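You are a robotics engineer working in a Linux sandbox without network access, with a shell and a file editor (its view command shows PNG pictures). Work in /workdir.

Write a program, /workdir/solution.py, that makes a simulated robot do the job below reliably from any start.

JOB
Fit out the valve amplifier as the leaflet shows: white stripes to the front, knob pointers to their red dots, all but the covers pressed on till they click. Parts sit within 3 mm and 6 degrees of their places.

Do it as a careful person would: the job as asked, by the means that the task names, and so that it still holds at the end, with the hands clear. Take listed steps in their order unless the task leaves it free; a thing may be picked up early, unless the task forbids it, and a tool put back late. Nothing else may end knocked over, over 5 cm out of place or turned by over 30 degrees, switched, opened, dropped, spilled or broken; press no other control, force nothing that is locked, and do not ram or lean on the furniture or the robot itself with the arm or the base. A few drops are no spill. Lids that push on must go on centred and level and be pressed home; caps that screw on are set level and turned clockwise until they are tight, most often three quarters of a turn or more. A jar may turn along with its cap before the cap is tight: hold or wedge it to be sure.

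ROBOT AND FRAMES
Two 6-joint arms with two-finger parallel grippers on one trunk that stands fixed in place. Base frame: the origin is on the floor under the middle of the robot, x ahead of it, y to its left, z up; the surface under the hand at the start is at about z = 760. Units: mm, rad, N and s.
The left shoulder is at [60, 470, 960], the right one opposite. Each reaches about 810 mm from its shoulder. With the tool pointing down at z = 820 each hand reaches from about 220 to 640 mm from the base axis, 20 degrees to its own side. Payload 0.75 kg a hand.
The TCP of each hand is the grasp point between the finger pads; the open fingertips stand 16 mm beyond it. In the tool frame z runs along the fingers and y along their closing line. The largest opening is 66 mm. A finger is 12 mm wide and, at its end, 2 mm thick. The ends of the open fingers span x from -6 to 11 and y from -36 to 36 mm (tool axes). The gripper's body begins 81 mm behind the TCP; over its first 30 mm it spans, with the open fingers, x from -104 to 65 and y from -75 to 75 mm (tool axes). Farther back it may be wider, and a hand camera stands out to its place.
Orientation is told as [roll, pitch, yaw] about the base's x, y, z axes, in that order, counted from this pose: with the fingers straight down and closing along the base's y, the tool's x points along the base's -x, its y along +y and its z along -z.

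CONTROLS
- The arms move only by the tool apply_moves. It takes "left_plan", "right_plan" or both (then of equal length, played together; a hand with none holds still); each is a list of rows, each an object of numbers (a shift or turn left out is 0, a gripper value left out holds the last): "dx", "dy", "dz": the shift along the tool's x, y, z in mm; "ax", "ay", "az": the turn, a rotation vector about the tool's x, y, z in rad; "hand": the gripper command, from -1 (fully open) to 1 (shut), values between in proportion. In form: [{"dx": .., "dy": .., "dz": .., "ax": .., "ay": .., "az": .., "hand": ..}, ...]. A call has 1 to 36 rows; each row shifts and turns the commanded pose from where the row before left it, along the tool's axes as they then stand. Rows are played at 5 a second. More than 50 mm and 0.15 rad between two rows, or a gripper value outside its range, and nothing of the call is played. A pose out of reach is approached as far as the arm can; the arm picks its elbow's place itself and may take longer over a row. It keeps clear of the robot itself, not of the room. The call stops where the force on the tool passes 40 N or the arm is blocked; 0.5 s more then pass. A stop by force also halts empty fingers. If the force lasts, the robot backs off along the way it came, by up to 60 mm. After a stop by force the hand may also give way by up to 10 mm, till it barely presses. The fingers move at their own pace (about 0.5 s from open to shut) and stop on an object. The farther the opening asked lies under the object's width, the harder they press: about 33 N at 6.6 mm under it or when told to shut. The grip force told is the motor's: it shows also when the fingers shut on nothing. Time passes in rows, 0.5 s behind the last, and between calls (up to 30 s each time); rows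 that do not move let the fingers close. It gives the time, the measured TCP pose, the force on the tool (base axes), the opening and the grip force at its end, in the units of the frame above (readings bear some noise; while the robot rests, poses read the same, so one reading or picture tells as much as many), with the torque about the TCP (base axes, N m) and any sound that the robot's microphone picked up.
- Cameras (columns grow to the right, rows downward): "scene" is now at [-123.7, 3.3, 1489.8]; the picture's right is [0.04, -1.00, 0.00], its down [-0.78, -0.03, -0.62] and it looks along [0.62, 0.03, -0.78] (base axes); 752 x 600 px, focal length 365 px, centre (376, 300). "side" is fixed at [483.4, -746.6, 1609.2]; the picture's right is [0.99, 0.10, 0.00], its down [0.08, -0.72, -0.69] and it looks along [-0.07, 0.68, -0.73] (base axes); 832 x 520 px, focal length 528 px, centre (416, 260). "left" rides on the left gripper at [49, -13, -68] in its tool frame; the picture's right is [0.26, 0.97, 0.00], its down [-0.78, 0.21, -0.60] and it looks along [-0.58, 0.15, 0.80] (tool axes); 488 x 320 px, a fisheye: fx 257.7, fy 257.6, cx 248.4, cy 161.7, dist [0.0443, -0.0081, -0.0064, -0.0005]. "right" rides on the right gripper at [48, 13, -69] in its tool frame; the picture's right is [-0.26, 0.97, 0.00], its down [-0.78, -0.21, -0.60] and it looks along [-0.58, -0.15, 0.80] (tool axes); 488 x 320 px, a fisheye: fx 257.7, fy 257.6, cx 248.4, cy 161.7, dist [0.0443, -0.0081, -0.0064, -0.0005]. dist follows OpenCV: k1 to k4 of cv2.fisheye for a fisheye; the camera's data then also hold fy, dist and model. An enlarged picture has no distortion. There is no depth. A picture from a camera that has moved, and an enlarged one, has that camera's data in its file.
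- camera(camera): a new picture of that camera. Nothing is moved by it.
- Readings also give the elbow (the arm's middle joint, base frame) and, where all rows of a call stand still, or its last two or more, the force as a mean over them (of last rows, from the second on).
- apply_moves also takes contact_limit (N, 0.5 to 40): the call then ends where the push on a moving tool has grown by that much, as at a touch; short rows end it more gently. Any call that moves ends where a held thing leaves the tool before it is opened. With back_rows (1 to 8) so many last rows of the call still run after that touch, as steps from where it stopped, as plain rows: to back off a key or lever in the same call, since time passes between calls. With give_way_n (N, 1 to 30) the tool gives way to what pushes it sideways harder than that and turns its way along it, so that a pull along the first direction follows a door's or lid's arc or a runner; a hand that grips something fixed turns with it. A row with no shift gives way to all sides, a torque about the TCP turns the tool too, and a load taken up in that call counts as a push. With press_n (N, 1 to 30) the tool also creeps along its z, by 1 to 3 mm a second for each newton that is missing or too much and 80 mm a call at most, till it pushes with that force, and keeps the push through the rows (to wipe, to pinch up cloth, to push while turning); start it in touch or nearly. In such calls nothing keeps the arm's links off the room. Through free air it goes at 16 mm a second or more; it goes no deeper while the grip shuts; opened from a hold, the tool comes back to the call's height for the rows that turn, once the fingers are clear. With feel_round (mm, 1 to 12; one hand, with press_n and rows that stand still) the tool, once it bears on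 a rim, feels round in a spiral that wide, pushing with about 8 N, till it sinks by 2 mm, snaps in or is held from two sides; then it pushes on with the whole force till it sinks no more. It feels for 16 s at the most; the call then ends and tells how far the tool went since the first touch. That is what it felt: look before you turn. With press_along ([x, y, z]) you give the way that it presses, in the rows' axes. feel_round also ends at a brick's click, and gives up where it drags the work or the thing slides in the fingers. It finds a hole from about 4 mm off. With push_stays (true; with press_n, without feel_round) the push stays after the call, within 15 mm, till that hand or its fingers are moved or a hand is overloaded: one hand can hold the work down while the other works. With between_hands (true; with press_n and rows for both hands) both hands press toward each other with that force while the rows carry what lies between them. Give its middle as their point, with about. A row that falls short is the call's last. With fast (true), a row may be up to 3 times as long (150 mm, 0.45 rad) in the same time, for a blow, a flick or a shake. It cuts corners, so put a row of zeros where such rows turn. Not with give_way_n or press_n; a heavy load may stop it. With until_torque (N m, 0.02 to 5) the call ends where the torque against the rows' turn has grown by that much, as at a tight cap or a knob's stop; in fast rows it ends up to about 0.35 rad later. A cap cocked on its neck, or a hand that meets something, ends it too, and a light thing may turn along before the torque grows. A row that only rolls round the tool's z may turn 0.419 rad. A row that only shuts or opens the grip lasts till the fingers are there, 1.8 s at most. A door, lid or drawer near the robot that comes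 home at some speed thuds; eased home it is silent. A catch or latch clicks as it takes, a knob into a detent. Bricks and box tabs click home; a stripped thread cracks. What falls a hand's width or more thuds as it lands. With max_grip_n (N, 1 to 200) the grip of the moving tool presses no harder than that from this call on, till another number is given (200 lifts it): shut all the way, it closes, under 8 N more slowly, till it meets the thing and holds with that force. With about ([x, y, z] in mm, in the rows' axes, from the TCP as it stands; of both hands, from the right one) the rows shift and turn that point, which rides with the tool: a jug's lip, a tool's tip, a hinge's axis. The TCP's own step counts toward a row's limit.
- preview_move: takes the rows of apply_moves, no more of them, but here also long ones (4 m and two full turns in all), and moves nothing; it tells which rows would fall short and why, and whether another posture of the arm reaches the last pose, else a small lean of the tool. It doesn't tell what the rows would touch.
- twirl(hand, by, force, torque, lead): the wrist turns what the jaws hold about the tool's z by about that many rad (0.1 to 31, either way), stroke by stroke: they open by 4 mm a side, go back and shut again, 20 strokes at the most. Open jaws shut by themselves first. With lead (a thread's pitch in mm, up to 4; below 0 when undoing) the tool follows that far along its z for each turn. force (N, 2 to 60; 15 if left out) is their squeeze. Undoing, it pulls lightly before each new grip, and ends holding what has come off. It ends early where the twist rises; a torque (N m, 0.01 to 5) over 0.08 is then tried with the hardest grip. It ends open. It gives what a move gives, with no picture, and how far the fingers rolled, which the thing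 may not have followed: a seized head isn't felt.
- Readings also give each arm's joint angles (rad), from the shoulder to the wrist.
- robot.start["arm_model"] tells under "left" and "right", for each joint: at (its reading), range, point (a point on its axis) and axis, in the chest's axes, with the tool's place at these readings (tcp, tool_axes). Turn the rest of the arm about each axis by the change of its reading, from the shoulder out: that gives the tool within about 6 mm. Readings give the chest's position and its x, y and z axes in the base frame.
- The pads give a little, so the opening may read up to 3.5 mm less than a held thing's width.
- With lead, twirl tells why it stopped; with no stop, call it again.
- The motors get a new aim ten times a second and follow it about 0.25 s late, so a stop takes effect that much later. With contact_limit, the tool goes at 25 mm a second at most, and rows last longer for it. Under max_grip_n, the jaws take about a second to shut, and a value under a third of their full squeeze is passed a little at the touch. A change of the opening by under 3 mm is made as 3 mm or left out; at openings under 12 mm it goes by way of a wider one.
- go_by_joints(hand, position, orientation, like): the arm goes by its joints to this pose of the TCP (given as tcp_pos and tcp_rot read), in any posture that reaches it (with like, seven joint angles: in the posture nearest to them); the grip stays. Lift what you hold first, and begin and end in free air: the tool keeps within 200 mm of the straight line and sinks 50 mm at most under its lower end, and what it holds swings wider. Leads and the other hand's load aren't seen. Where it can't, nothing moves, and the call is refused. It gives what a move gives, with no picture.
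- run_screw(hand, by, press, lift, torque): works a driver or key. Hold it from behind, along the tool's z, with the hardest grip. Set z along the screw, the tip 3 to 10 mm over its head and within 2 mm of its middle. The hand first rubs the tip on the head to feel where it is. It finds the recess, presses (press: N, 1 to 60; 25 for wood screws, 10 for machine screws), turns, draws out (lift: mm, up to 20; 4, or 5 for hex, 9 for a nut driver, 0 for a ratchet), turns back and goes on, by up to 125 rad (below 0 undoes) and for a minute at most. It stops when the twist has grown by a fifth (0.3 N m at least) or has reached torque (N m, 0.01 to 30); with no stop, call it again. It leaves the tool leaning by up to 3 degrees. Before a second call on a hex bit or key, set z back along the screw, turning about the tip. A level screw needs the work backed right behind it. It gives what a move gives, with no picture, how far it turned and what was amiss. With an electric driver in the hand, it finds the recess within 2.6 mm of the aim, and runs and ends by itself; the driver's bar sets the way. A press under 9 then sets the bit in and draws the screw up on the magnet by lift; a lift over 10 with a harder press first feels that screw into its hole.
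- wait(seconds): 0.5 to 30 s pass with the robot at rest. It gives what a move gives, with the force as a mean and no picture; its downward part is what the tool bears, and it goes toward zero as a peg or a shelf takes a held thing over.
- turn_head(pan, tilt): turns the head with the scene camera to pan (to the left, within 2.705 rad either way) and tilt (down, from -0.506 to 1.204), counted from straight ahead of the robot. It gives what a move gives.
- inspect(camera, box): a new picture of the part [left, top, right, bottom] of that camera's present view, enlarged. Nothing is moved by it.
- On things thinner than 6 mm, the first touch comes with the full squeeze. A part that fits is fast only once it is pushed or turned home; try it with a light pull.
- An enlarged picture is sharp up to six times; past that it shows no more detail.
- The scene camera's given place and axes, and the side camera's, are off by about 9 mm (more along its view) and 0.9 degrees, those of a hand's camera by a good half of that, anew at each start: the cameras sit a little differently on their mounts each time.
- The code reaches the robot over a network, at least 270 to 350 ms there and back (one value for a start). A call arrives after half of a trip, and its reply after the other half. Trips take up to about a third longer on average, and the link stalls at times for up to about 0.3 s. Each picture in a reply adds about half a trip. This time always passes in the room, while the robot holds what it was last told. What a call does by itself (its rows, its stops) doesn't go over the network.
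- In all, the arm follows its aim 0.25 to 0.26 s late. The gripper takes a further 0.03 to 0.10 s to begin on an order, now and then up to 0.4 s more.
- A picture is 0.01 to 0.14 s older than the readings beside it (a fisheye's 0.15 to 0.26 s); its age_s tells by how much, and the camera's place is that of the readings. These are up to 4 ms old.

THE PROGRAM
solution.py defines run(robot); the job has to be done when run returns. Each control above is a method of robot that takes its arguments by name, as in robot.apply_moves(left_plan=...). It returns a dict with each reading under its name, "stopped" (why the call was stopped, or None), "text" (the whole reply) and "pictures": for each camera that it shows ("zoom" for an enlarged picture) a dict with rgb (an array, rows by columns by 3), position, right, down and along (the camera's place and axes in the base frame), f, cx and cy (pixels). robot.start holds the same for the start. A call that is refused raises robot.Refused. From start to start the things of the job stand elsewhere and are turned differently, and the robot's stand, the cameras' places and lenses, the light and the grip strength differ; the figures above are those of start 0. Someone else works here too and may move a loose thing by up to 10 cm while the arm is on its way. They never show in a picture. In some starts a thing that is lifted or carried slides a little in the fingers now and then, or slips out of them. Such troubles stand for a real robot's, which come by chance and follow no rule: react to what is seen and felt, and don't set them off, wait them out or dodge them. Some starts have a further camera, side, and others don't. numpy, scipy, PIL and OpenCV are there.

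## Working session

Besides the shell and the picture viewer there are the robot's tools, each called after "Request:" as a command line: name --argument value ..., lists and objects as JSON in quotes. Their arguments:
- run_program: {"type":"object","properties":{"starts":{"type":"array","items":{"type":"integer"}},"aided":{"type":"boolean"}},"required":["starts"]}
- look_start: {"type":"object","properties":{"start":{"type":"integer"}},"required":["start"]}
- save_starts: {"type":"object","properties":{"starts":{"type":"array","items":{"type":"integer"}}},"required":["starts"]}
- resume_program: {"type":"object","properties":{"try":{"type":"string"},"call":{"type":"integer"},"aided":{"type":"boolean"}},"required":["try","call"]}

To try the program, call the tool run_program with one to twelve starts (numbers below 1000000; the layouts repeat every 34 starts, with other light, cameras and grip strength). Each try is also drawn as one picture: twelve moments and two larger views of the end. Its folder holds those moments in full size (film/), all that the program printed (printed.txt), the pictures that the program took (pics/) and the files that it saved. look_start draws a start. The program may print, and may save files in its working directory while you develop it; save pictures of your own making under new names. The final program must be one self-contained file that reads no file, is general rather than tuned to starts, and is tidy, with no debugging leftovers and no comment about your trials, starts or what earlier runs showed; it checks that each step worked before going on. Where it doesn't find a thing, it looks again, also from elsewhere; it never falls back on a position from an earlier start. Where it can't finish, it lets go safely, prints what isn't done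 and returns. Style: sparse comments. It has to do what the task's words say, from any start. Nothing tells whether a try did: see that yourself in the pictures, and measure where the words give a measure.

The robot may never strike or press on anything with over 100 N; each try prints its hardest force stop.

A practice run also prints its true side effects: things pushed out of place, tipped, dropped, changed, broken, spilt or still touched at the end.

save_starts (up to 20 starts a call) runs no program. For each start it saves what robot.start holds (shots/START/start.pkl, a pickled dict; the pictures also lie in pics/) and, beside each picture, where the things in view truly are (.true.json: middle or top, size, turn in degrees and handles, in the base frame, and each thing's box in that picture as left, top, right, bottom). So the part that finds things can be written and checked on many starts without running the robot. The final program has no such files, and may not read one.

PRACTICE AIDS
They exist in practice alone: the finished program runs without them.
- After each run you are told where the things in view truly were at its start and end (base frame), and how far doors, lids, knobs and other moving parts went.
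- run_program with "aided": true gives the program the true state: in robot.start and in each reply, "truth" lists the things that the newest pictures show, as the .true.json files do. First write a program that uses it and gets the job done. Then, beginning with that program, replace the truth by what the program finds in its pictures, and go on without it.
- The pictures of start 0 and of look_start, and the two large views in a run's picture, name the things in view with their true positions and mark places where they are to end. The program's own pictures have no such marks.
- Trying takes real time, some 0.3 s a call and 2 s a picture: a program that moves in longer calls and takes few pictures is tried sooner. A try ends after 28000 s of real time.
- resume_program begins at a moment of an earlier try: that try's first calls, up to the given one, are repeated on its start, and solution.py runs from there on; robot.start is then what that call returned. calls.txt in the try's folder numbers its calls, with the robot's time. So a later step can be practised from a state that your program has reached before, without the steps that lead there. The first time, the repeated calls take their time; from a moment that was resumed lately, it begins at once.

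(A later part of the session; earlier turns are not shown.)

```bash
cd /workdir && cat src/f_plan.py
```

```text
# ---------------------------------------------------------------- planning

class Slot:
    """A place for a part; entry is how far the part slides down into it."""

    def __init__(self, kind, pose, entry):
        self.kind, self.pose, self.entry = kind, pose, entry
        self.missed_by = []


Grasps = namedtuple("Grasps", "poses costs")
Plan = namedtuple("Plan", "cost arm grasps meeting")

FACING_FRONT = shift(z=-12) @ turn(2, PI)
SLOTS = [Slot(kind, shift(*p) @ seat, entry) for kind, places, seat, entry in (
    (COVER, TRANSFORMERS, shift(), 43),
    (CAPACITOR, SOCKETS[[2, 0]], FACING_FRONT, 12),
    (RECTIFIER, SOCKETS[[1]], FACING_FRONT, 12),
    (POWER, SOCKETS[[6, 5, 4, 3]], FACING_FRONT, 12),
    (DRIVER, SOCKETS[[8, 7]], FACING_FRONT, 12),
    (KNOB, SHAFTS, shift(z=2), 12),
    (SHIELD, SOCKETS[[7, 8]], shift(z=-13), 58)) for p in places]

BEYOND_WORK_AREA = [block(shift(), (270, 600), (-900, 900), (0, 330)),
                    block(shift(), (-800, 600), (700, 900), (0, 900)),
                    Solid(shift(263, 670), 0, 220, 68, (100, 150)),
                    block(shift(), (80, 300), (-800, -480), (0, 90))]
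# In the robot's own frame, with the distance that it keeps.
ROBOT_BODY = [block(shift(), (-300, 182), (-570, 570), (600, 850))] + [Solid(shift(60, y), 850, 1000, 110) for y in (470, -470)]
PAD_X = 3.5
PAD = shift(PAD_X, 0, 8)
FINGERTIPS = np.array([PAD_X, 0, 16])
PLAY = {"pick": 13, "tight pick": 7, "place": 7, "handover": 13}
STAND_OFF = 55.0
HANDOVER_COST = 5.0
WOBBLE = 0.21
RUN_UP = 20.0
YAWS = wrap(np.arange(24) * PI / 12)
IN_FRONT = np.array([[-132, y, 0] for y in range(-100, 101, 25)])

# Where the pads may lie: height on the part, and least and most degrees between the tool and a grasp from the top.
HOLDS = {COVER: ((34, 0, 120), (14, 60, 180)),
         CAPACITOR: ((20, 45, 180), (31, 0, 180), (42, 0, 135), (53, 0, 120)),
         RECTIFIER: ((19, 90, 180), (50, 30, 150), (63, 0, 135), (77, 0, 120)),
         POWER: ((19, 45, 180), (39, 30, 135), (53, 0, 135), (66, 0, 120)),
         DRIVER: ((19, 45, 180), (37, 0, 105), (44, 0, 120)),
         KNOB: ((9, 0, 180),),
         SHIELD: ((13, 60, 180), (28, 30, 180), (42, 0, 150), (56, 0, 120))}


def opening_for(kind, purpose):
    return min(FULL_OPENING, 2 * kind.radius + PLAY[purpose])


@lru_cache
def all_grasps(kind):
    """Tool poses in the part's frame."""
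    rows = np.array([(about, side, height, tilt, depth)
                     for about in range(0, 360, 90 if kind is COVER else 15)
                     for side in ((-13, 0, 13) if kind is COVER else (0,))
                     for height, least, most in HOLDS[kind]
                     for tilt in range(-165, 181, 15) if least <= abs(tilt) <= most
                     for depth in ((6, 11) if 30 < abs(tilt) < 150 or kind is KNOB else (8,))], float)
    about, side, height, tilt, depth = rows.T
    poses = turn(2, np.radians(about)) @ shift(side, 0, height) @ turn(1, PI - np.radians(tilt)) @ shift(-PAD_X, 0, -depth)
    swing = np.maximum(abs(height - 0.55 * kind.length) - 18, 0) / (3 if kind is SHIELD else 10)
    return Grasps(poses, 0.8 * (depth > 10) + abs(side) / 20 + swing)


@lru_cache
def odd_grasps(kind):
    """More grasps from the side of x, for a part that lies in a narrow place."""
    lowest, highest = HOLDS[kind][0][0] - 4, HOLDS[kind][-1][0] + 5
    rows = np.random.default_rng(0).uniform([-0.7, lowest, 0.4, 7], [0.7, highest, PI - 0.4, 12], (4000, 4))
    about, height, tilt, depth = rows[(kind is not RECTIFIER) | (abs(rows[:, 1] - 34) > 12)].T
    poses = turn(2, PI + about) @ shift(z=height) @ turn(1, tilt) @ turn(2, PI * np.arange(len(tilt))) @ shift(-PAD_X, 0, -depth)
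    return Grasps(poses, 0.5 + (depth - 7) / 5)


@lru_cache
def gripper_cloud(opening, sweep=0):
    fingers, *body, _ = gripper_solids(shift(), opening, sweep)
    points = np.concatenate([fingers.surface(11)] + [solid.surface(17) for solid in body])
    return points, np.clip(-points[:, 2] / 25, 0, 4)


def clearance(arm, q, opening, solids, floor=0, load=np.zeros((0, 3)), limit=12.0):
    """For each posture, how far the hand, its load and the forearm keep from the solids and the table."""
    links = arm.links(q + arm.offsets)
    tool = arm.base @ links[-1]
    points, margins = gripper_cloud(round(opening))
    points = np.r_[points, load]
    gaps = distance_to(ROBOT_BODY, apply(arm.shoulder @ arm.links(q)[-1], points), limit + 4)
    points = apply(tool, points)
    gaps = np.minimum(gaps, np.minimum(distance_to(solids, points, limit + 4), points[..., 2] - floor))
    gaps -= np.r_[margins, np.zeros(len(load))]
    spine = np.concatenate([apply(tool, np.arange(-200, -140, 25)[:, None] * Z),
                            apply(arm.base @ links[2], np.arange(0, 301, 30)[:, None] * Z)], 1)
    return np.minimum(gaps.min(1), np.minimum(distance_to(solids, spine, limit + 50), spine[..., 2] - floor).min(1) - 50)


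def tightness(gap, least):
    return np.where(gap < least, np.inf, (np.maximum(least + 5 - gap, 0) / 2) ** 2)


def awkwardness(q):
    margin = joint_margin(q)
    stretch = np.maximum(1.1 - q[..., 2], 0) / 0.3
    return np.where(margin < 0, np.inf, (np.maximum(0.25 - margin, 0) / 0.2) ** 2 + stretch ** 2)


def way_out(tool):
    """The steepest way up that leaves a part between the open fingers untouched."""
    across = tool[..., :3, 1]
    return unit(Z - across[..., 2:] * across)


def moved(pose, offset):
    return shift(*np.moveaxis(offset, -1, 0)) @ pose


def access_costs(arm, tools, lift, opening, solids):
    """What it costs to come down to these tool poses."""
    up = way_out(tools)
    low, high = arm.joints_for(tools), arm.joints_for(moved(tools, lift * up))
    costs = np.maximum(awkwardness(low), awkwardness(high))
    costs[(abs(low - high).max(1) > 0.8) | (tools[:, 2, 2] > 0.05) | (up[:, 2] < 0.8)] = np.inf
    for rise in (0, 12):
        open_ = np.flatnonzero(costs < np.inf)
        if len(open_):
            q = arm.joints_for(moved(tools[open_], rise * up[open_]))
            costs[open_] += tightness(clearance(arm, q, opening, solids, limit=7), 0.7) * (0.3 if rise else 0.7)
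    return costs


def pick_costs(arm, part, grasps, solids, purpose):
    tools = part.pose @ grasps
    costs = access_costs(arm, tools, 40, opening_for(part.kind, purpose), solids)
    return costs + 1.5 * (1 + tools[:, 2, 2]) + 6 * tools[:, 2, 1] ** 2 + 2.5 * (purpose == "tight pick")


def pick_options(arm, part, solids):
    def usable(poses, costs):
        costs = costs + np.minimum(*(pick_costs(arm, part, poses, solids, purpose) for purpose in ("pick", "tight pick")))
        return Grasps(poses[costs < np.inf], costs[costs < np.inf])

    poses, costs = all_grasps(part.kind)
    if part.kind is COVER or part.upright:
        return usable(poses, costs)
    upward = turn(2, np.arctan2(part.pose[2, 1], part.pose[2, 0]))
    options = usable(upward @ poses, costs)
    if len(options.costs) < 12:
        poses, costs = odd_grasps(part.kind)
        options = Grasps(*map(np.concatenate, zip(options, usable(upward @ poses, costs))))
    return options


def wedged(part, tray):
    """Whether the part stands with its pins caught on the wall of a ring."""
    offset = norm((part.pose[:3, 3] - apply(tray.pose, TRAY.RINGS))[:, :2]).min()
    return part.kind in PLUGS and part.pose[2, 2] > 0.9 and 7 < offset < 27


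def teetering(part, mats):
    """Whether the part lies so near a mat's edge that a jolt would roll it off."""
    if part.upright or part.kind is COVER or part.centre[2] < part.kind.radius + MAT_Z / 2:
        return False
    under = part.centre * [1, 1, 0] + MAT_Z / 2 * Z + np.array([[9], [-9]]) * unit(np.cross(part.pose[:3, 2], Z))
    return distance_to([mat.solids()[0] for mat in mats], under).max() > 0


def wobble(foot, phases, leans):
    """Motions that lean a standing part about its pins, toward each of these sides."""
    pivot = shift(*foot + 6 * Z)
    return pivot @ turn(2, phases) @ turn(1, WOBBLE * leans) @ turn(2, -phases) @ inverse(pivot)


def wobble_options(arm, part, solids):
    poses, costs = pick_options(arm, part, solids)
    costs = costs + 10 * (1 + poses[:, 2, 2])
    for motion in wobble(part.pose[:3, 3], np.arange(6) * PI / 3, 1) if len(costs) else ():
        q = arm.joints_for(motion @ part.pose @ poses)
        costs += (awkwardness(q) + tightness(clearance(arm, q, 2 * part.kind.radius, solids, limit=7), 1)) / 3
    best = costs < costs.min(initial=np.inf) + 2
    return Grasps(poses[best], costs[best])


def shove_way(part, end):
    """The shift along its axis that brings one end (1: top, -1: foot) of a lying part clear of the chassis."""
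    way = end * unit(part.pose[:3, 2] * [1, 1, 0])
    steps = np.arange(16, 260, 2)[:, None] * way
    return steps[np.argmax(distance_to(CHASSIS, part.centre + way * part.kind.length / 2 + steps, 60.0) > 46 - 3 * end)]


def shove_options(arm, part, solids):
    """Poses of the shut fingers, in a lying part's frame, from which they can slide it along its axis."""
    side, lean, yaw = np.random.default_rng(0).uniform(0, [2 * PI, 0.7, 2 * PI], (800, 3)).T
    tools = turn(2, side) @ turn(1, lean) @ turn(2, yaw) @ turn(1, PI) @ shift(*-FINGERTIPS)
    options = []
    for end in (1, -1):
        way = shove_way(part, end)
        starts = moved(tools, part.centre - unit(way) * (part.kind.length / 2 + RUN_UP) - 4 * Z)
        costs = access_costs(arm, starts, 40, 0, solids + part.solids())
        costs[(starts[:, :3, 2] @ unit(way) < -0.1) | ((part.centre + way)[0] < -125)] = np.inf
        for share in np.linspace(0, 1, int(norm(way) / 15) + 3)[1:]:
            open_ = costs < np.inf
            passing = moved(starts[open_], share * (way + RUN_UP * unit(way)))
            costs[open_] = np.maximum(costs[open_], access_costs(arm, passing, 40, 0, solids))
            if overlap(part.kind, moved(part.pose, share * way), solids) > 5:
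                costs[:] = np.inf
        if costs.min() < np.inf:
            afterward = pick_options(arm, Part(part.kind, moved(part.pose, way)), solids).costs.min(initial=20)
            costs += 3 * lean + norm(way) / 60 + afterward
        options.append((inverse(part.pose) @ starts[costs < np.inf], costs[costs < np.inf]))
    return Grasps(*map(np.concatenate, zip(*options)))


def cheapest(starts):
    """The cost, the arm and the grasp of the best among these options."""
    arm = min(starts, key=lambda each: starts[each].costs.min())
    return starts[arm].costs.min(), arm, starts[arm].poses[starts[arm].costs.argmin()]


def seatings(slot):
    """The ways to set a part down in its slot, and their costs: a knob may be turned right afterward."""
    yaws = {COVER: YAWS[::6], SHIELD: YAWS, KNOB: YAWS}.get(slot.kind, YAWS[:1])
    return slot.pose @ turn(2, yaws), (slot.kind is KNOB) * (1.5 * (yaws != 0) + 3 * abs(yaws))


def once_each(costs, tools):
    """Works out the costs of an array of tool poses of which many are the same."""
    flat = tools.reshape(-1, 4, 4)
    _, first, same = np.unique(flat.reshape(-1, 16).round(2) + 0.0, axis=0, return_index=True, return_inverse=True)
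    return costs(flat[first])[same.ravel()].reshape(tools.shape[:-2])


def mat_spots(mats, step):
    return np.concatenate([apply(mat.pose, plane_grid(MAT_Z * Z, (96, 72), step)).reshape(-1, 3) for mat in mats])


def hidden_by_hand(tools, opening, points, eye):
    """For each tool pose, whether the hand hides each of the points from the eye."""
    rays = points[..., None, :] + unit(eye - points)[..., None, :] * RAY_STEPS[2:29, None]
    local = apply(inverse(tools), rays.reshape(*rays.shape[:-3], -1, 3))
    return (distance_to(gripper_solids(shift(), opening), local, 5.0) < 1).reshape(len(tools), *rays.shape[-3:-1]).any(2)


def hands_cost(kind, first, second):
    """What it costs for the two hands to hold the part at once, for each pair of grasps."""
    relative = inverse(first)[:, None] @ second
    facing = relative[..., 2, 2]
    width = 2 * kind.radius
    sweep = opening_for(kind, "handover") - width
    points, margins = gripper_cloud(width, sweep)
    solids = gripper_solids(shift(), width, sweep)
    gaps = np.where(facing < 0.3, 12.0, 0)
    for chosen in (points[:, 2] > -10, points[:, 2] <= -10):
        for poses in (relative, inverse(relative)):
            open_ = gaps >= 3
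            found = distance_to(solids, apply(poses[open_], points[chosen]), 22.0) - 3 * margins[chosen]
            gaps[open_] = np.minimum(gaps[open_], found.min(1))
    return HANDOVER_COST + tightness(gaps, 3) + 0.7 * (1 + facing)


def shortlist(grasps, count, rng):
    best = np.argsort(grasps.costs + 3 * rng.random(len(grasps.costs)))[:count]
    best = best[grasps.costs[best] < np.inf]
    return Grasps(grasps.poses[best], grasps.costs[best])


def cheapest_chain(layers, links):
    totals, choices = layers[0].costs, []
    for link, layer in zip(links, layers[1:]):
        choices.append((totals[:, None] + link).argmin(0))
        totals = (totals[:, None] + link).min(0) + layer.costs
    chain = [totals.argmin()]
    for choice in choices[::-1]:
        chain.insert(0, choice[chain[0]])
    return totals.min(), chain


class Planner:
    """Finds the grasps, and the handovers between them, that bring a part to one slot."""

    def __init__(self, arms, slot, solids, eye, rng):
        self.arms, self.slot, self.kind, self.solids, self.eye, self.rng = arms, slot, slot.kind, solids, eye, rng
        count = 5000
        middle = (arms[0].base[1, 3] + arms[1].base[1, 3]) / 2
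        self.aloft = shift(*rng.uniform([-70, middle - 130, 170], [70, middle + 130, 310], (count, 3)).T)
        self.aloft[:, :3, :3] = Rotation.from_quat(rng.normal(size=(count, 4))).as_matrix()
        self.aloft = self.aloft @ shift(z=-self.kind.length / 2)
        self.endings = {}

    def other(self, arm):
        return self.arms[arm is self.arms[0]]

    def seat_costs(self, arm, tools):
        kind, slot = self.kind, self.slot
        costs = access_costs(arm, tools, slot.entry + 18, opening_for(kind, "place"), self.solids)
        costs += (2 if kind is COVER else 4) * np.arccos(np.clip(-tools[:, 2, 2], -1, 1)) ** 2
        costs += np.maximum(0.9 - arm.joints_for(tools)[:, 2], 0) / 0.04 + 15 * slot.missed_by.count(arm)
        open_ = costs < np.inf
        if open_.any():
            front = slot.pose[:3, 3] + (kind.radius + 1) * circle(PI + np.array([-0.9, -0.2, 0.2, 0.9])) + 15 * Z
            costs[open_] += 4 * hidden_by_hand(tools[open_], 2 * kind.radius, front, self.eye).mean(1)
        return costs

    def place_costs(self, arm, grasps):
        """The cost of each grasp for each of the ways that the part may sit."""
        poses, costs = seatings(self.slot)
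        return costs + once_each(partial(self.seat_costs, arm), poses @ grasps[:, None])

    def ending(self, arm):
        if arm not in self.endings:
            poses, costs = all_grasps(self.kind)
            self.endings[arm] = Grasps(poses, costs + self.place_costs(arm, poses).min(1))
        return self.endings[arm]

    def meeting(self, giver, held, taker, grasp):
        """A pose of the part in the air at which both hands can hold it."""
        hands, costs = [], self.aloft[:, 2, 3] / 100
        for arm, tool in ((giver, held), (taker, grasp)):
            near, far = (arm.joints_for(self.aloft @ tool @ shift(z=-back)) for back in (0, STAND_OFF))
            costs = costs + awkwardness(near) + awkwardness(far) + 0.25 * abs(near[:, 3]) + 0.1 * abs(near[:, 5])
            costs[abs(near - far).max(1) > 0.6] = np.inf
            hands.append((arm, near, far))
        best = np.argsort(costs)[:60]
        best = best[costs[best] < np.inf]
        for arm, near, far in hands:
            for q in (near, far):
                if len(best):
                    best = best[clearance(arm, q[best], FULL_OPENING, self.solids, limit=26) > 25]
        for i in best:
            if clearance(taker, hands[1][1][[i]], FULL_OPENING, arm_solids(giver, hands[0][1][i]), limit=31)[0] > 30:
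                return self.aloft[i]
        return None

    def direct(self, arm, start):
        costs = start.costs + self.place_costs(arm, start.poses).min(1)
        return Plan(costs.min(), arm, [start.poses[costs.argmin()]], None)

    def relay(self, arm, start, handovers):
        hands = [arm, self.other(arm)] * 2
        size = 80 if handovers == 1 else 25
        layers = [shortlist(start, size, self.rng),
                  *(shortlist(all_grasps(self.kind), 150, self.rng) for _ in range(handovers - 1)),
                  shortlist(self.ending(hands[handovers]), size if len(start.costs) > 1 or handovers > 1 else 2000, self.rng)]
        if len(layers[-1].costs):
            links = [hands_cost(self.kind, a.poses, b.poses) for a, b in zip(layers, layers[1:])]
            for _ in range(40):
                cost, chain = cheapest_chain(layers, links)
                if cost == np.inf:
                    break
                grasps = [layer.poses[i] for layer, i in zip(layers, chain)]
                for k in reversed(range(handovers)):
                    meeting = self.meeting(hands[k], grasps[k], hands[k + 1], grasps[k + 1])
                    if meeting is None:
                        links[k][chain[k], chain[k + 1]] = np.inf
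                        break
                else:
                    return Plan(cost, arm, grasps, meeting)
        return Plan(np.inf, arm, [], None)

    def plan(self, starts, keyed):
        """starts holds, for each arm, the grasps that it may begin with."""
        starts = {arm: start for arm, start in starts.items() if len(start.costs)}
        best = Plan(np.inf, None, [], None)
        for handovers in range(0 if keyed else 1, 4):
            for arm, start in starts.items():
                if best.cost > start.costs.min() + handovers * (HANDOVER_COST + 1):
                    plan = self.relay(arm, start, handovers) if handovers else self.direct(arm, start)
                    best = plan if plan.cost < best.cost else best
        return best

    def stopover(self, arm, held, mats):
        """The cost and the place of standing the held part somewhere free, to take it up anew."""
        def access(hand, tools):
            return access_costs(hand, tools, 40, opening_for(self.kind, "pick"), self.solids) + 1.5 * (1 + tools[:, 2, 2])

        spots = np.r_[IN_FRONT, mat_spots(mats, 32)]
        around = spots[:, None] + (self.kind.radius + 8) * circle(YAWS) + 3 * Z
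        stops = (shift(*spots[distance_to(self.solids, around).min(1) > 0].T)[:, None] @ turn(2, YAWS)).reshape(-1, 4, 4)
        costs = access(arm, stops @ held) + norm(stops[:, :2, 3] - self.slot.pose[:2, 3]) / 200
        stops, costs = stops[costs < 8], costs[costs < 8]
        onward = np.full(len(stops), np.inf)
        for taker in self.arms:
            poses, endings = shortlist(self.ending(taker), 150, self.rng)
            if len(poses) and len(stops):
                onward = np.minimum(onward, (endings + once_each(partial(access, taker), stops[:, None] @ poses)).min(1))
        if not len(stops):
            return np.inf, None
        return (costs + onward).min() + HANDOVER_COST, Slot(self.kind, stops[(costs + onward).argmin()], 0)

    def showing(self, arm, held):
        """A posture in which the scene camera sees the side of the held part where its mark should be."""
        height, normal = (self.kind.length + 1, Z) if self.kind is KNOB else (19, X)
        spots = apply(self.aloft, height * Z + (9 if self.kind is KNOB else 16) * circle(np.array([-0.5, -0.2, 0, 0.2, 0.5])))
        facing = (unit(self.eye - spots[:, 2]) * (self.aloft[:, :3, :3] @ normal)).sum(1)
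        q = arm.joints_for(self.aloft @ held)
        costs = awkwardness(q) + 0.5 * abs(q - arm.q).max(1) + np.where(facing > 0.6, -4 * facing, np.inf)
        best = np.argsort(costs)[:120]
        costs = costs[best] + 6 * hidden_by_hand(self.aloft[best] @ held, 2 * self.kind.radius, spots[best], self.eye).mean(1)
        costs[clearance(arm, q[best], FULL_OPENING, self.solids, limit=36) < 35] = np.inf
        return q[best[costs.argmin()]] if costs.min() < np.inf else None


def resting_place(arm, mats, solids, keep_free):
    """Where the held part may be put down: an empty ring of the tray or else a free spot on a mat."""
    kind, held, options = arm.part.kind, inverse(arm.hold), []
    spots = mat_spots(mats, 24)
    if kind in PLUGS:
        options.append((apply(mats[0].pose, TRAY.RINGS), shift(z=1), 11, 0))
    else:
        options += [(spots, shift(), 0, 0), (spots, end_for_end(kind, shift()), 0, 0)]
    roll = -np.arctan2(held[1, 2], held[0, 2])
    roll = turn(2, round(roll / PI * 2) * PI / 2 if kind is COVER else roll)
    options.append((spots, shift(-kind.length / 2, 0, kind.radius) @ turn(1, PI / 2) @ roll, 0, 30))
    body = np.concatenate([solid.surface(12) for solid in kind.solids(shift())])
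    best = np.inf, None
    for places, rest, entry, penalty in options:
        poses = (shift(*places.T)[:, None] @ turn(2, YAWS) @ rest).reshape(-1, 4, 4)
        points = apply(poses, body[body[:, 2] > 27] if entry else body)
        room = distance_to([solid for solid in solids if solid.half[2] > MAT_Z / 2], points, 25.0).min(1)
        costs = penalty + (25 - room) / 5 * (not entry) + norm(poses[:, :2, 3] - arm.pose[:2, 3]) / 200 + poses[:, 0, 0]
        costs[(room < 4) | (distance_to(keep_free, apply(poses, body), 5.0).min(1) < 4)] = np.inf
        chosen = np.argsort(costs)[:400]
        costs = costs[chosen] + access_costs(arm, poses[chosen] @ held, 40, opening_for(kind, "pick"), solids)
        if costs.min() < best[0]:
            best = costs.min(), Slot(kind, poses[chosen[costs.argmin()]], entry)
    return best[1]


def joint_line(arm, a, b, stride=32.0):
    poses = arm.pose_at(np.linspace(a, b, 9))
    length = norm(np.diff(poses[:, :3, 3], axis=0)).sum()
    swing = sum(norm(nudge_of(step)[3:]) for step in inverse(poses[:-1]) @ poses[1:])
    return np.linspace(a, b, int(max(length / stride, swing / 12.5, abs(b - a).max() / 0.13)) + 2)[1:]


def route(arm, goal, opening, solids, load):
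    """Joint angles that lead up, across and down to the goal, as low as is safe; None if there is no such way."""
    def gaps(q):
        return clearance(arm, q, opening, solids, load=load, limit=17)

    def column(q):
        path = arm.joints_for(shift(z=np.arange(0, 281, 20)) @ arm.pose_at(q))
        path[0] = q
        free = gaps(path)
        sound = (joint_margin(path) > -0.1) & (free > min(free[0] - 1.5, 6))
        sound[1:] &= abs(np.diff(path, axis=0)).max(1) < 0.4
        top = np.argmin(np.r_[True, sound[1:], False])
        return path, np.flatnonzero(free[:top] > min(16, free[:top].max() - 1))

    (rise, exits), (fall, entries) = column(arm.q), column(goal)
    pairs = sorted(((i, j) for i in exits.tolist() for j in entries.tolist()), key=lambda pair: sum(pair) + max(pair))
    raised = np.array([(arm.q[0] + goal[0]) / 2, -0.35, 1.45, *(arm.q[3:] + goal[3:]) / 2])
    for vias in ([], [raised], [np.r_[arm.q[0], raised[1:3], arm.q[3:]], np.r_[goal[0], raised[1:3], goal[3:]]]):
        for i, j in pairs:
            corners = [rise[i], *vias, fall[j]]
            across = np.concatenate([joint_line(arm, a, b) for a, b in zip(corners, corners[1:])])
            free = gaps(np.r_[rise[[i]], (np.r_[rise[[i]], across[:-1]] + across) / 2, across])
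            if free.min() > min(16, free[0] - 1, free[-1] - 1):
                return np.concatenate([rise[1:i + 1], rise[[i] * (i > 0)], across, fall[[j] * (j > 0)], fall[:j][::-1]])
    return None
```

```bash
cd /workdir && cat src/g_rig.py && cat src/e_search.py
```

```text
# ---------------------------------------------------------------- moving and looking

TABLE_Z = 760.0
PARK = np.array([-0.1, -0.45, 1.9, 0, 1.55, 0])
# Azimuth, tilt and spin of the tool, and its distance from the chassis.
CALIBRATION_VIEWS = ((0, 0.15, 0, 200), (0.6, 0.45, -0.3, 150), (0.2, 0.5, -1.5, 150), (-0.3, 0.75, -2.6, 170),
                     (-0.6, 0.6, -0.6, 130), (-0.7, 0.3, 0.4, 130), (-0.1, 0.5, 1.5, 130), (0, 0.6, 0, 200))


class Setback(Exception):
    """A step did not work out; the part is tried again."""


class Rig:
    """The robot, with its arms and cameras calibrated against the chassis."""

    def __init__(self, robot):
        self.robot = robot
        self.arms = [Arm(name, robot.start) for name in ("left", "right")]
        self.rng = np.random.default_rng(1)
        self.mats, self.loose, self.fitted = [], [], []
        self.scene = None
        self.clicked = self.popped = False

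    def other(self, arm):
        return self.arms[arm is self.arms[0]]

    def things(self, *but):
        return CHASSIS + [s for part in self.mats + self.loose + self.fitted if part not in but for s in part.solids()]

    def obstacles(self, *but):
        return self.things(*but) + BEYOND_WORK_AREA

    def take(self, reply):
        for arm in self.arms:
            arm.read(reply)
        heard = " ".join(line for line in reply["text"].splitlines() if line.startswith("heard"))
        if sounds := re.findall("snap|click|pop", heard):
            self.clicked = sounds[-1] != "pop"
            self.popped |= "pop" in sounds
        return reply

    def play(self, arm, rows, **options):
        """Plays the rows, lets the arm come to rest and tells whether they ran to their end."""
        for first in range(0, len(rows), 36):
            reply = self.take(self.robot.apply_moves(**{arm.name + "_plan": rows[first:first + 36]}, **options))
            done = not reply["stopped"] and "out of reach" not in reply["text"]
            if not done:
                for each in self.arms if reply["stopped"] else [arm]:
                    each.restart(each.links(each.q)[-1])
                break
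        self.take(self.robot.wait(seconds=0.5))
        return done

    def follow(self, arm, path, free=True, **options):
        done = self.play(arm, arm.rows(arm.aims_along(path)), **options)
        if done and free:
            self.note_servo(arm, path)  #dbg
            arm.track_command()
        return done

    def glide(self, arm, pose, stride=8.0, **options):
        start = arm.pose
        way = nudge_of(inverse(start) @ pose)
        count = int(max(norm(way[:3]) / stride, norm(way[3:]) / 6)) + 2
        path = arm.joints_for(np.array([start @ nudge(way * (i + 1) / count) for i in range(count)]))
        if abs(np.diff(np.r_[[arm.q], path], axis=0)).max() > 0.6:
            raise Setback("the wrist cannot follow")
        return self.follow(arm, path, **options)

    def settle(self, arm, pose, point=np.zeros(3), within=0.8, weights=(1, 1, 0.5), tries=3):
        """Repeats a short move until this point of the tool is where it should be."""
        for _ in range(tries):
            if norm((apply(arm.pose, point) - apply(pose, point)) * weights) < within:
                break
            self.glide(arm, pose)
        self.say("settled", _, apply(arm.pose, point) - apply(pose, point))  #dbg

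    def grip(self, arm, opening):
        self.play(arm, [{"hand": float(1 - 2 * opening / FULL_OPENING)}])

    def body(self, arm):
        load = arm.part.kind.solids(arm.pose @ arm.hold) if arm.part else []
        return gripper_solids(arm.pose, arm.width + 2) + arm_solids(arm, arm.q) + load

    def travel(self, arm, q, keep_out=()):
        load = [s.surface(9) for s in arm.part.kind.solids(arm.hold)] if arm.part else [np.zeros((0, 3))]
        path = route(arm, q, arm.width + 2, [*self.obstacles(), *self.body(self.other(arm)), *keep_out], np.concatenate(load))
        if path is None:
            raise Setback("no free way")
        if not self.follow(arm, path) or abs(arm.q - q).max() > 0.15:
            raise Setback("the arm was stopped on its way")

    def park(self, *arms):
        for arm in arms:
            if abs(arm.q - PARK).max() > 0.1:
                self.travel(arm, PARK)

    def look(self, arm=None, at=None, size=None):
        """A picture from this arm's camera or else the scene camera; enlarged if a place and a size are given."""
        lens, name = (arm.lens, arm.name) if arm else (self.scene, "scene")
        if arm:
            lens.pose = arm.pose @ arm.mount
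        if at is None:
            picture = self.robot.camera(camera=name)["pictures"][name]
        else:
            half = min(size / 2 / norm(at - lens.pose[:3, 3]) * lens.focal[0], lens.size[1] / 2)
            half = half * (np.ones(2) if arm else lens.size / lens.size[1])
            middle = np.clip(lens.project(at), half, lens.size - half)
            box = [int(edge) for edge in np.r_[middle - half, middle + half]]
            picture = self.robot.inspect(camera=name, box=box)["pictures"]["zoom"]
        view = View(picture)
        view.pose, view.camera = lens.pose, name
        for each in self.arms:
            hand = gripper_solids(each.pose, each.width + 2)
            view.robot += hand[:1] if each is arm else hand + arm_solids(each, each.q)
        self.note_view(view, picture)  #dbg
        return view

    def start_up(self):
        for arm in self.arms:
            command = arm.links(arm.aims_along([PARK])[0])[-1]
            pose = arm.shoulder @ command
            angles = Rotation.from_matrix(pose[:3, :3] @ TOOL_DOWN).as_euler("xyz")
            self.take(self.robot.go_by_joints(hand=arm.name, position=pose[:3, 3].tolist(), orientation=angles.tolist(),
                                              like=np.insert(PARK, 2, 0).tolist()))
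            arm.restart(command)
        to_chassis = self.find_chassis()
        for arm in self.arms:
            arm.base = to_chassis @ arm.shoulder
        for arm in self.arms:
            self.calibrate_arm(arm)

    def find_chassis(self):
        """Locates the scene camera and returns the rough pose of the robot's base."""
        for pan in (0.0, 0.3, -0.3):
            self.take(self.robot.turn_head(pan=pan, tilt=0.9))
            self.scene = View(self.robot.camera(camera="scene")["pictures"]["scene"])
            ahead = np.array([430, 600 * pan, TABLE_Z + SOCKET_Z])
            match = match_sockets(socket_candidates(self.look(None, ahead, 450), ahead, (200, 290)), 1000)
            if match is None:
                continue
            model, spots = (points[:, :2] @ [1, 1j] for points in match)
            yaw = np.angle(np.vdot(model - model.mean(), spots - spots.mean()))
            origin = spots.mean() - np.exp(1j * yaw) * model.mean()
            to_chassis = inverse(shift(origin.real, origin.imag, TABLE_Z) @ turn(2, yaw))
            self.scene.pose = to_chassis @ self.scene.told
            view = self.look(None, SOCKET_Z * Z, 220)
            if locate_camera(view):
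                self.scene.pose = view.pose
                return to_chassis
        raise Setback("the amplifier was not found")

    def calibrate_arm(self, arm):
        base, mount, sightings = arm.base, arm.mount, []
        outward = turn(2, np.arctan2(-base[1, 3], -base[0, 3])) @ turn(1, -np.arange(0, 0.7, 0.05))
        for azimuth, tilt, spin, distance in CALIBRATION_VIEWS:
            tools = outward @ turn(2, azimuth * arm.side) @ turn(1, PI - tilt) @ turn(2, spin * arm.side)
            sight = (tools @ arm.mount)[:, :3, :3] @ unit(np.array([0, -0.25, 1]))
            distances = np.maximum(distance, 110 / np.maximum(-sight[:, 2:], 0.3))
            postures = arm.joints_for(moved(tools, SOCKET_Z * Z - sight * distances))
            postures = postures[joint_margin(postures) > 0]
            if len(postures) and self.follow(arm, joint_line(arm, arm.q, postures[0])):
                view = self.look(arm)
                if marks := locate_camera(view):
                    sightings.append((arm.q, view, *marks))
                    calibrate(arm, sightings, base, mount)
        self.follow(arm, joint_line(arm, arm.q, PARK))
        self.say("cal", len(sightings), calibrate(arm, sightings, base, mount))  #dbg
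        if len(sightings) < 4:
            raise Setback(f"the {arm.name} camera did not see the amplifier")

    def viewpoints(self, arm, points, distance, count, hiding, keep_out):
        """Postures in which the hand's camera sees the points, from sides that differ as much as they can."""
        cameras = shift(*self.rng.choice(points, 9000).T)
        cameras[:, :3, :3] = Rotation.from_quat(self.rng.normal(size=(9000, 4))).as_matrix()
        cameras = cameras[cameras[:, 2, 2] < -0.5] @ shift(z=-distance) @ turn(0, -0.2)
        q = arm.joints_for(cameras @ inverse(arm.mount))
        q = q[(awkwardness(q) < 1) & (abs(q[:, 3]) < 1.5)][:350]
        q = q[clearance(arm, q, FULL_OPENING, [*self.obstacles(), *keep_out], limit=21) > 20]
        if not len(q):
            return []
        arm.lens.pose = arm.mount
        open_view = np.float32(~covered(arm.lens, gripper_solids(shift(), FULL_OPENING)[:1]))
        cameras = arm.pose_at(q) @ arm.mount
        rays = unit(cameras[:, None, :3, 3] - points)
        seen = lookup(open_view, arm.lens.pixel(apply(inverse(cameras), points)))
        seen *= (distance_to(hiding, points[:, None] + rays[:, :, None] * RAY_STEPS[8:25, None], 2.0) > 1).all(2)
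        worth, chosen = seen * np.minimum(norm(rays - unit(self.scene.pose[:3, 3] - points)), 1), []
        for _ in range(count):
            best = worth.sum(1).argmax()
            worth = worth * (1 - seen[best] * (1 - 0.7 * np.minimum(norm(rays - rays[best]), 1)))
            chosen.append(q[best])
        return sorted(chosen, key=lambda posture: posture[5])

    def look_around(self, arm, points, distance, count, hiding=(), keep_out=(), zoom=()):
        views = []
        self.park(self.other(arm))
        self.grip(arm, FULL_OPENING)
        for q in self.viewpoints(arm, points, distance, count, hiding, keep_out):
            with suppress(Setback):
                self.travel(arm, q, keep_out)
                views.append(self.look(arm, *zoom))
        return views


# ---------------------------------------------------------------- finding the parts

# Coolness, redness and lightness against the mats and the table: mean and spread.
TONES = {"ground": ((-0.02, -0.01, 0.15), (0.06, 0.025, 0.4)),
         "red": ((-0.33, 0.48, -0.5), (0.2, 0.17, 0.35)),
         "blue": ((0.98, 0.03, -0.1), (0.22, 0.06, 0.35)),
         "brown": ((-0.24, 0.08, -0.42), (0.11, 0.035, 0.3)),
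         "cream": ((0.19, -0.05, 0.56), (0.09, 0.028, 0.32)),
         "black": ((0.26, 0.02, -0.6), (0.11, 0.035, 0.25)),
         "hollow": ((0.22, 0.0, -0.4), (0.13, 0.035, 0.45)),
         "glass": ((0.22, 0.01, -0.25), (0.1, 0.035, 0.3)),
         "mirror": ((0.28, 0.0, 0.03), (0.08, 0.03, 0.3)),
         "steel": ((0.26, 0.0, 0.3), (0.1, 0.03, 0.4))}
COLOURS = list(TONES)
CELL = 4.0
Sighting = namedtuple("Sighting", "score kind fit")


def covered(view, solids):
    """Which pixels show one of these solids."""
    mask = np.zeros(view.green.shape, np.uint8)
    for solid in solids:
        points = solid.surface(max(6, solid.reach / 10))
        halves = [points[::2], points[1::2]] if isinstance(solid, Fingers) else [points]
        for local in (apply(inverse(view.pose), half) for half in halves):
            local = local[local[:, 2] > 0.2 * norm(local)]
            if len(local):
                cv2.fillConvexPoly(mask, cv2.convexHull(view.pixel(local).astype(np.int32)), 1)
    return cv2.dilate(mask, np.ones((3, 3))) > 0


@lru_cache(20)
def tones(view):
    red, green, blue = np.moveaxis(np.log(cv2.GaussianBlur(np.float32(view.rgb), (0, 0), 0.8) + 8), -1, 0)
    tone = np.dstack([blue - red, red - 1.7 * green + 0.7 * blue, green])
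    ground = plane_grid(4 * Z, (135, 450), 15).reshape(-1, 3)
    ground = ground[in_sight(view, ground, CHASSIS)]
    ground = ground[np.argsort(norm(ground - view.pose[:3, 3]))[:400]]
    samples = view.sample(tone, ground) if len(ground) > 20 else tone.reshape(-1, 3)
    return tone - np.float32([*np.median(samples[:, :2], 0), np.percentile(samples[:, 2], 40)])


def colour_evidence(tone):
    """For each colour: up to 1 where the tone is that colour's, down to -1 where it is the ground's."""
    tone = np.moveaxis(tone, -1, 0).copy()
    evidence = np.array([np.log(0.012 + np.exp(-0.5 * sum(((t - m) / s) ** 2 for t, m, s in zip(tone, *model)))) / 4
                         for model in TONES.values()])
    evidence -= evidence[0]
    evidence[COLOURS.index("mirror")] = 0.6 + 0.2 * evidence[COLOURS.index("mirror")]
    return evidence


def near_views(views, point):
    return [view for view in views if view.inside(view.project(point), -20) and norm(view.pose[:3, 3] - point) < 2 * view.focal[0]]


def find_mat(kind, side, views, solids):
    """A mat is darker than the table all along its edges."""
    middle = np.array([0, 290 * side, MAT_Z])
    area, views = plane_grid(middle, (240, 220), 2), near_views(views, middle)
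    steps = 0
    for view in views:
        light = view.sample(np.where(covered(view, solids + view.robot), np.nan, tones(view)[..., 2]), area)
        light[~view.inside(view.project(area))] = np.nan
        steps = steps + np.nan_to_num(np.dstack(np.gradient(light))).clip(-0.1, 0.1)
    grid, yaws, scores = plane_grid(0, (180, 170), 2), np.radians(np.arange(-30, 31)), []
    for yaw in yaws:
        outside = (kind.solids(turn(2, yaw) @ shift(z=-4))[0].distance(grid) / 4).clip(-1, 1)
        scores.append(cv2.matchTemplate(steps, np.dstack(np.gradient(outside)).astype(np.float32), cv2.TM_CCORR))
    k, i, j = np.unravel_index(np.argmax(scores), np.shape(scores))
    rough = shift(*area[i + grid.shape[0] // 2, j + grid.shape[1] // 2, :2]) @ turn(2, yaws[k])

    def refine(pose):
        return fit_edges(kind, pose, views, solids, pose, (2.5, 2.5, 0.3, 0.1, 0.1, 1.2))

    for axis in (Y, X) if kind is TRAY else ():
        fits = [refine(rough @ shift(*step * axis)) for step in range(-27, 28, 9)]
        rough = max(fits, key=lambda fit: fit.share).pose
    return refine(rough)


def colour_volume(views, area, solids):
    """The views' mean evidence for each colour, in cells above the area."""
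    cells = (area[:, :, None] + np.arange(27)[:, None] * CELL * Z).astype(np.float32)
    standing = [solid for solid in solids if solid.half[2] > Tray.RIM / 2]
    total, count = np.zeros((len(COLOURS), *cells.shape[:3]), np.float32), np.zeros(cells.shape[:3], np.float32)
    strips = [np.s_[..., j:j + 20, :] for j in range(0, cells.shape[1], 20)]
    for view in views:
        free, evidence = np.float32(~covered(view, standing + view.robot)), colour_evidence(tones(view))
        for strip in strips:
            local = apply(inverse(view.pose), cells[:, strip[1]]).astype(np.float32)
            uv = view.pixel(local)
            seen = lookup(free, uv) * (norm(local) < 2 * view.focal[0])
            if seen.any():
                total[strip] += [lookup(image, uv) * seen for image in evidence]
                count[strip] += seen
    for strip in strips:
        inside = distance_to(solids, cells[:, strip[1]], 1.0) < -1
        total[strip] = np.where(inside, -1, total[strip] / np.maximum(count[strip] + 0.5, 2.5))
    return total


def resting_poses(kind):
    if kind is COVER:
        return [turn(2, yaw) for yaw in np.arange(9) * PI / 18]
    poses = [turn(2, yaw) @ shift(-kind.length / 2, 0, kind.radius) @ turn(1, PI / 2) for yaw in np.arange(24) * PI / 12]
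    return poses + [shift()] + ([end_for_end(kind, shift())] if kind is CAPACITOR else [])


def colour_weights(colours):
    """Weights that keep a small patch of colour from being outvoted by the large ones."""
    names, index, counts = np.unique(colours, return_inverse=True, return_counts=True)
    weights = counts[index] ** -0.5
    return np.array([COLOURS.index(name) for name in names])[index], weights / weights.sum()


def tell_tale(kind, pose, eye=None):
    """The part's skin and colours. The side of a knob or a standing shield looks like the ground, so only the top counts."""
    points, colours = kind.skin(eye)
    if kind is KNOB:
        lit = kind.solids(pose)[0].distance(apply(pose, points) + 3 * Z) > 1.8
        return points[lit], colours[lit]
    if kind is SHIELD and abs(pose[2, 2]) > 0.85:
        top = np.concatenate([radius * circle(np.arange(16) * PI / 8) for radius in (10, 13, 16)]) + kind.length * Z
        return top, np.full(len(top), "steel")
    return points, colours


def likely_poses(kind, volume, area, count):
    rim = 13
    nx, ny = np.array(area.shape[:2]) - 2 * rim
    poses = [shift(z=floor) @ pose for pose in resting_poses(kind) for floor in (0, MAT_Z + 1)]
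    scores = np.zeros((len(poses), nx, ny), np.float32)
    for score, pose in zip(scores, poses):
        points, colours = tell_tale(kind, pose)
        colours, weights = colour_weights(colours)
        points = points - 3 * unit(points - kind.length / 2 * Z)
        cells = (apply(pose, points) / CELL + [rim, rim, 0]).round().astype(int)
        for colour, weight, (i, j, k) in zip(colours[::3], weights[::3], cells[::3]):
            score += np.float32(3 * weight) * volume[colour, i:i + nx, j:j + ny, k]
    found = []
    for group in np.split(np.arange(len(poses)), [48, 50]):
        best = scores[group].max(0, initial=-1)
        best -= ndimage.grey_opening(np.pad(best, 15, "edge"), 15)[15:-15, 15:-15].clip(0)
        for i, j in np.argwhere(((best == ndimage.maximum_filter(best, 7)) & (best > 0.05))[1:-1, 1:-1]) + 1:
            found.append((best[i, j], shift(*area[i + rim, j + rim]) @ poses[group[scores[group, i, j].argmax()]]))
    return sorted(found, key=lambda each: -each[0])[:count]


def colour_match(kind, fit, solids):
    """How well the part's colours show where they should; the worst colour counts most."""
    colours, values = [], []
    for view, pose in fit.by_view.items():
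        points, names = tell_tale(kind, pose, apply(inverse(pose), view.pose[:3, 3]))
        seen = in_sight(view, apply(pose, points), solids)
        if seen.any():
            evidence = colour_evidence(view.sample(tones(view), apply(pose, points[seen])))
            values += [evidence[COLOURS.index(name), i] for i, name in enumerate(names[seen])]
            colours += list(names[seen])
    means = [np.mean(values, where=np.equal(colours, name)) for name in set(colours) if colours.count(name) > len(colours) / 20]
    return (min(means) + np.mean(means)) / 2 if means else -1


def pin_glint(fit, solids):
    """How speckled the pictures are where the pins should be, from 0 to 1."""
    pins = np.concatenate([8.7 * circle(np.arange(32) * PI / 16) + z * Z for z in (4, 7)])
    glints = []
    for view, pose in fit.by_view.items():
        seen = in_sight(view, apply(pose, pins), solids + [Solid(pose, 11, 60, 14.8)])
        if seen.sum() > 20:
            glints.append(np.ptp(np.percentile(view.sample(tones(view), apply(pose, pins[seen]))[:, 2], [10, 90])))
    return min(np.median(glints) / 0.5, 1) if glints else 0.5


def overlap(kind, pose, solids):
    points = apply(pose, kind.skin()[0])
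    return -min(distance_to(solids, points, 1.0).min(), points[:, 2].min())


def examine(kind, pose, views, solids):
    middle, upright = apply(pose, kind.length / 2 * Z), abs(pose[2, 2]) > 0.85
    spread = (2, 2, 3, 1.5, 1.5, 6) if upright and kind is not COVER else (2.5, 2.5, 2, 5, 5, 10)
    fit = fit_edges(kind, pose, near_views(views, middle), solids, shift(*middle), spread)
    score = min(fit.share, 0.6) * (0.3 + colour_match(kind, fit, solids)) * min(fit.count / 150, 1)
    if kind is POWER and not upright:
        score *= 0.6 + 0.5 * pin_glint(fit, solids)
    return Sighting(score * np.interp(overlap(kind, fit.pose, solids), (2.5, 9), (1, 0)), kind, fit)


def polish(kind, pose, views, solids):
    """Examines the part also in the poses that look much like this one."""
    if kind is COVER:
        middle = shift(z=kind.length / 2)
        poses = [pose @ middle @ turn(axis, angle) @ inverse(middle) for axis in (0, 1) for angle in (0, 0.3, -0.3, PI / 2)]
    elif abs(pose[2, 2]) > 0.85:
        poses = [pose @ shift(z=along) for along in (0, -6, 6, 12)]
    else:
        poses = [each @ shift(z=along) for each in (pose, end_for_end(kind, pose)) for along in (0, -5, 5)]
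    return max((examine(kind, each, views, solids) for each in poses), key=lambda each: each.score)


def find_parts(views, wanted, solids, area):
    """Finds parts of the wanted kinds (a list, with repeats) besides the known solids; the surest first."""
    found, wanted = [], list(wanted)

    def known(but=None):
        return solids + [s for each in found if each is not but for s in each.kind.solids(each.fit.pose)]

    for least in (0.38, 0.32, 0.26, 0.21):
        if not wanted:
            break
        guesses = [(examine(kind, pose, views, known()), score)
                   for volume in [colour_volume(views, area, known())] for kind in dict.fromkeys(wanted)
                   for score, pose in likely_poses(kind, volume, area, 2 * wanted.count(kind) + 3)]
        for (score, kind, fit), colour in sorted(guesses, key=lambda guess: -guess[0].score):
            if kind in wanted and max(score, colour * fit.share) > least / 3 and overlap(kind, fit.pose, known()) < 10:
                sighting = polish(kind, fit.pose, views, known())
                if sighting.score > least:
                    found.append(sighting)
                    wanted.remove(kind)
    parts = []
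    for each in found:
        best = polish(each.kind, each.fit.pose, views, known(each))
        parts.append(Part(best.kind, best.fit.pose))
        parts[-1].score = best.score  #dbg
        adopt_fit(parts[-1], best.fit, known(each))
    tones.cache_clear()
    return parts
```

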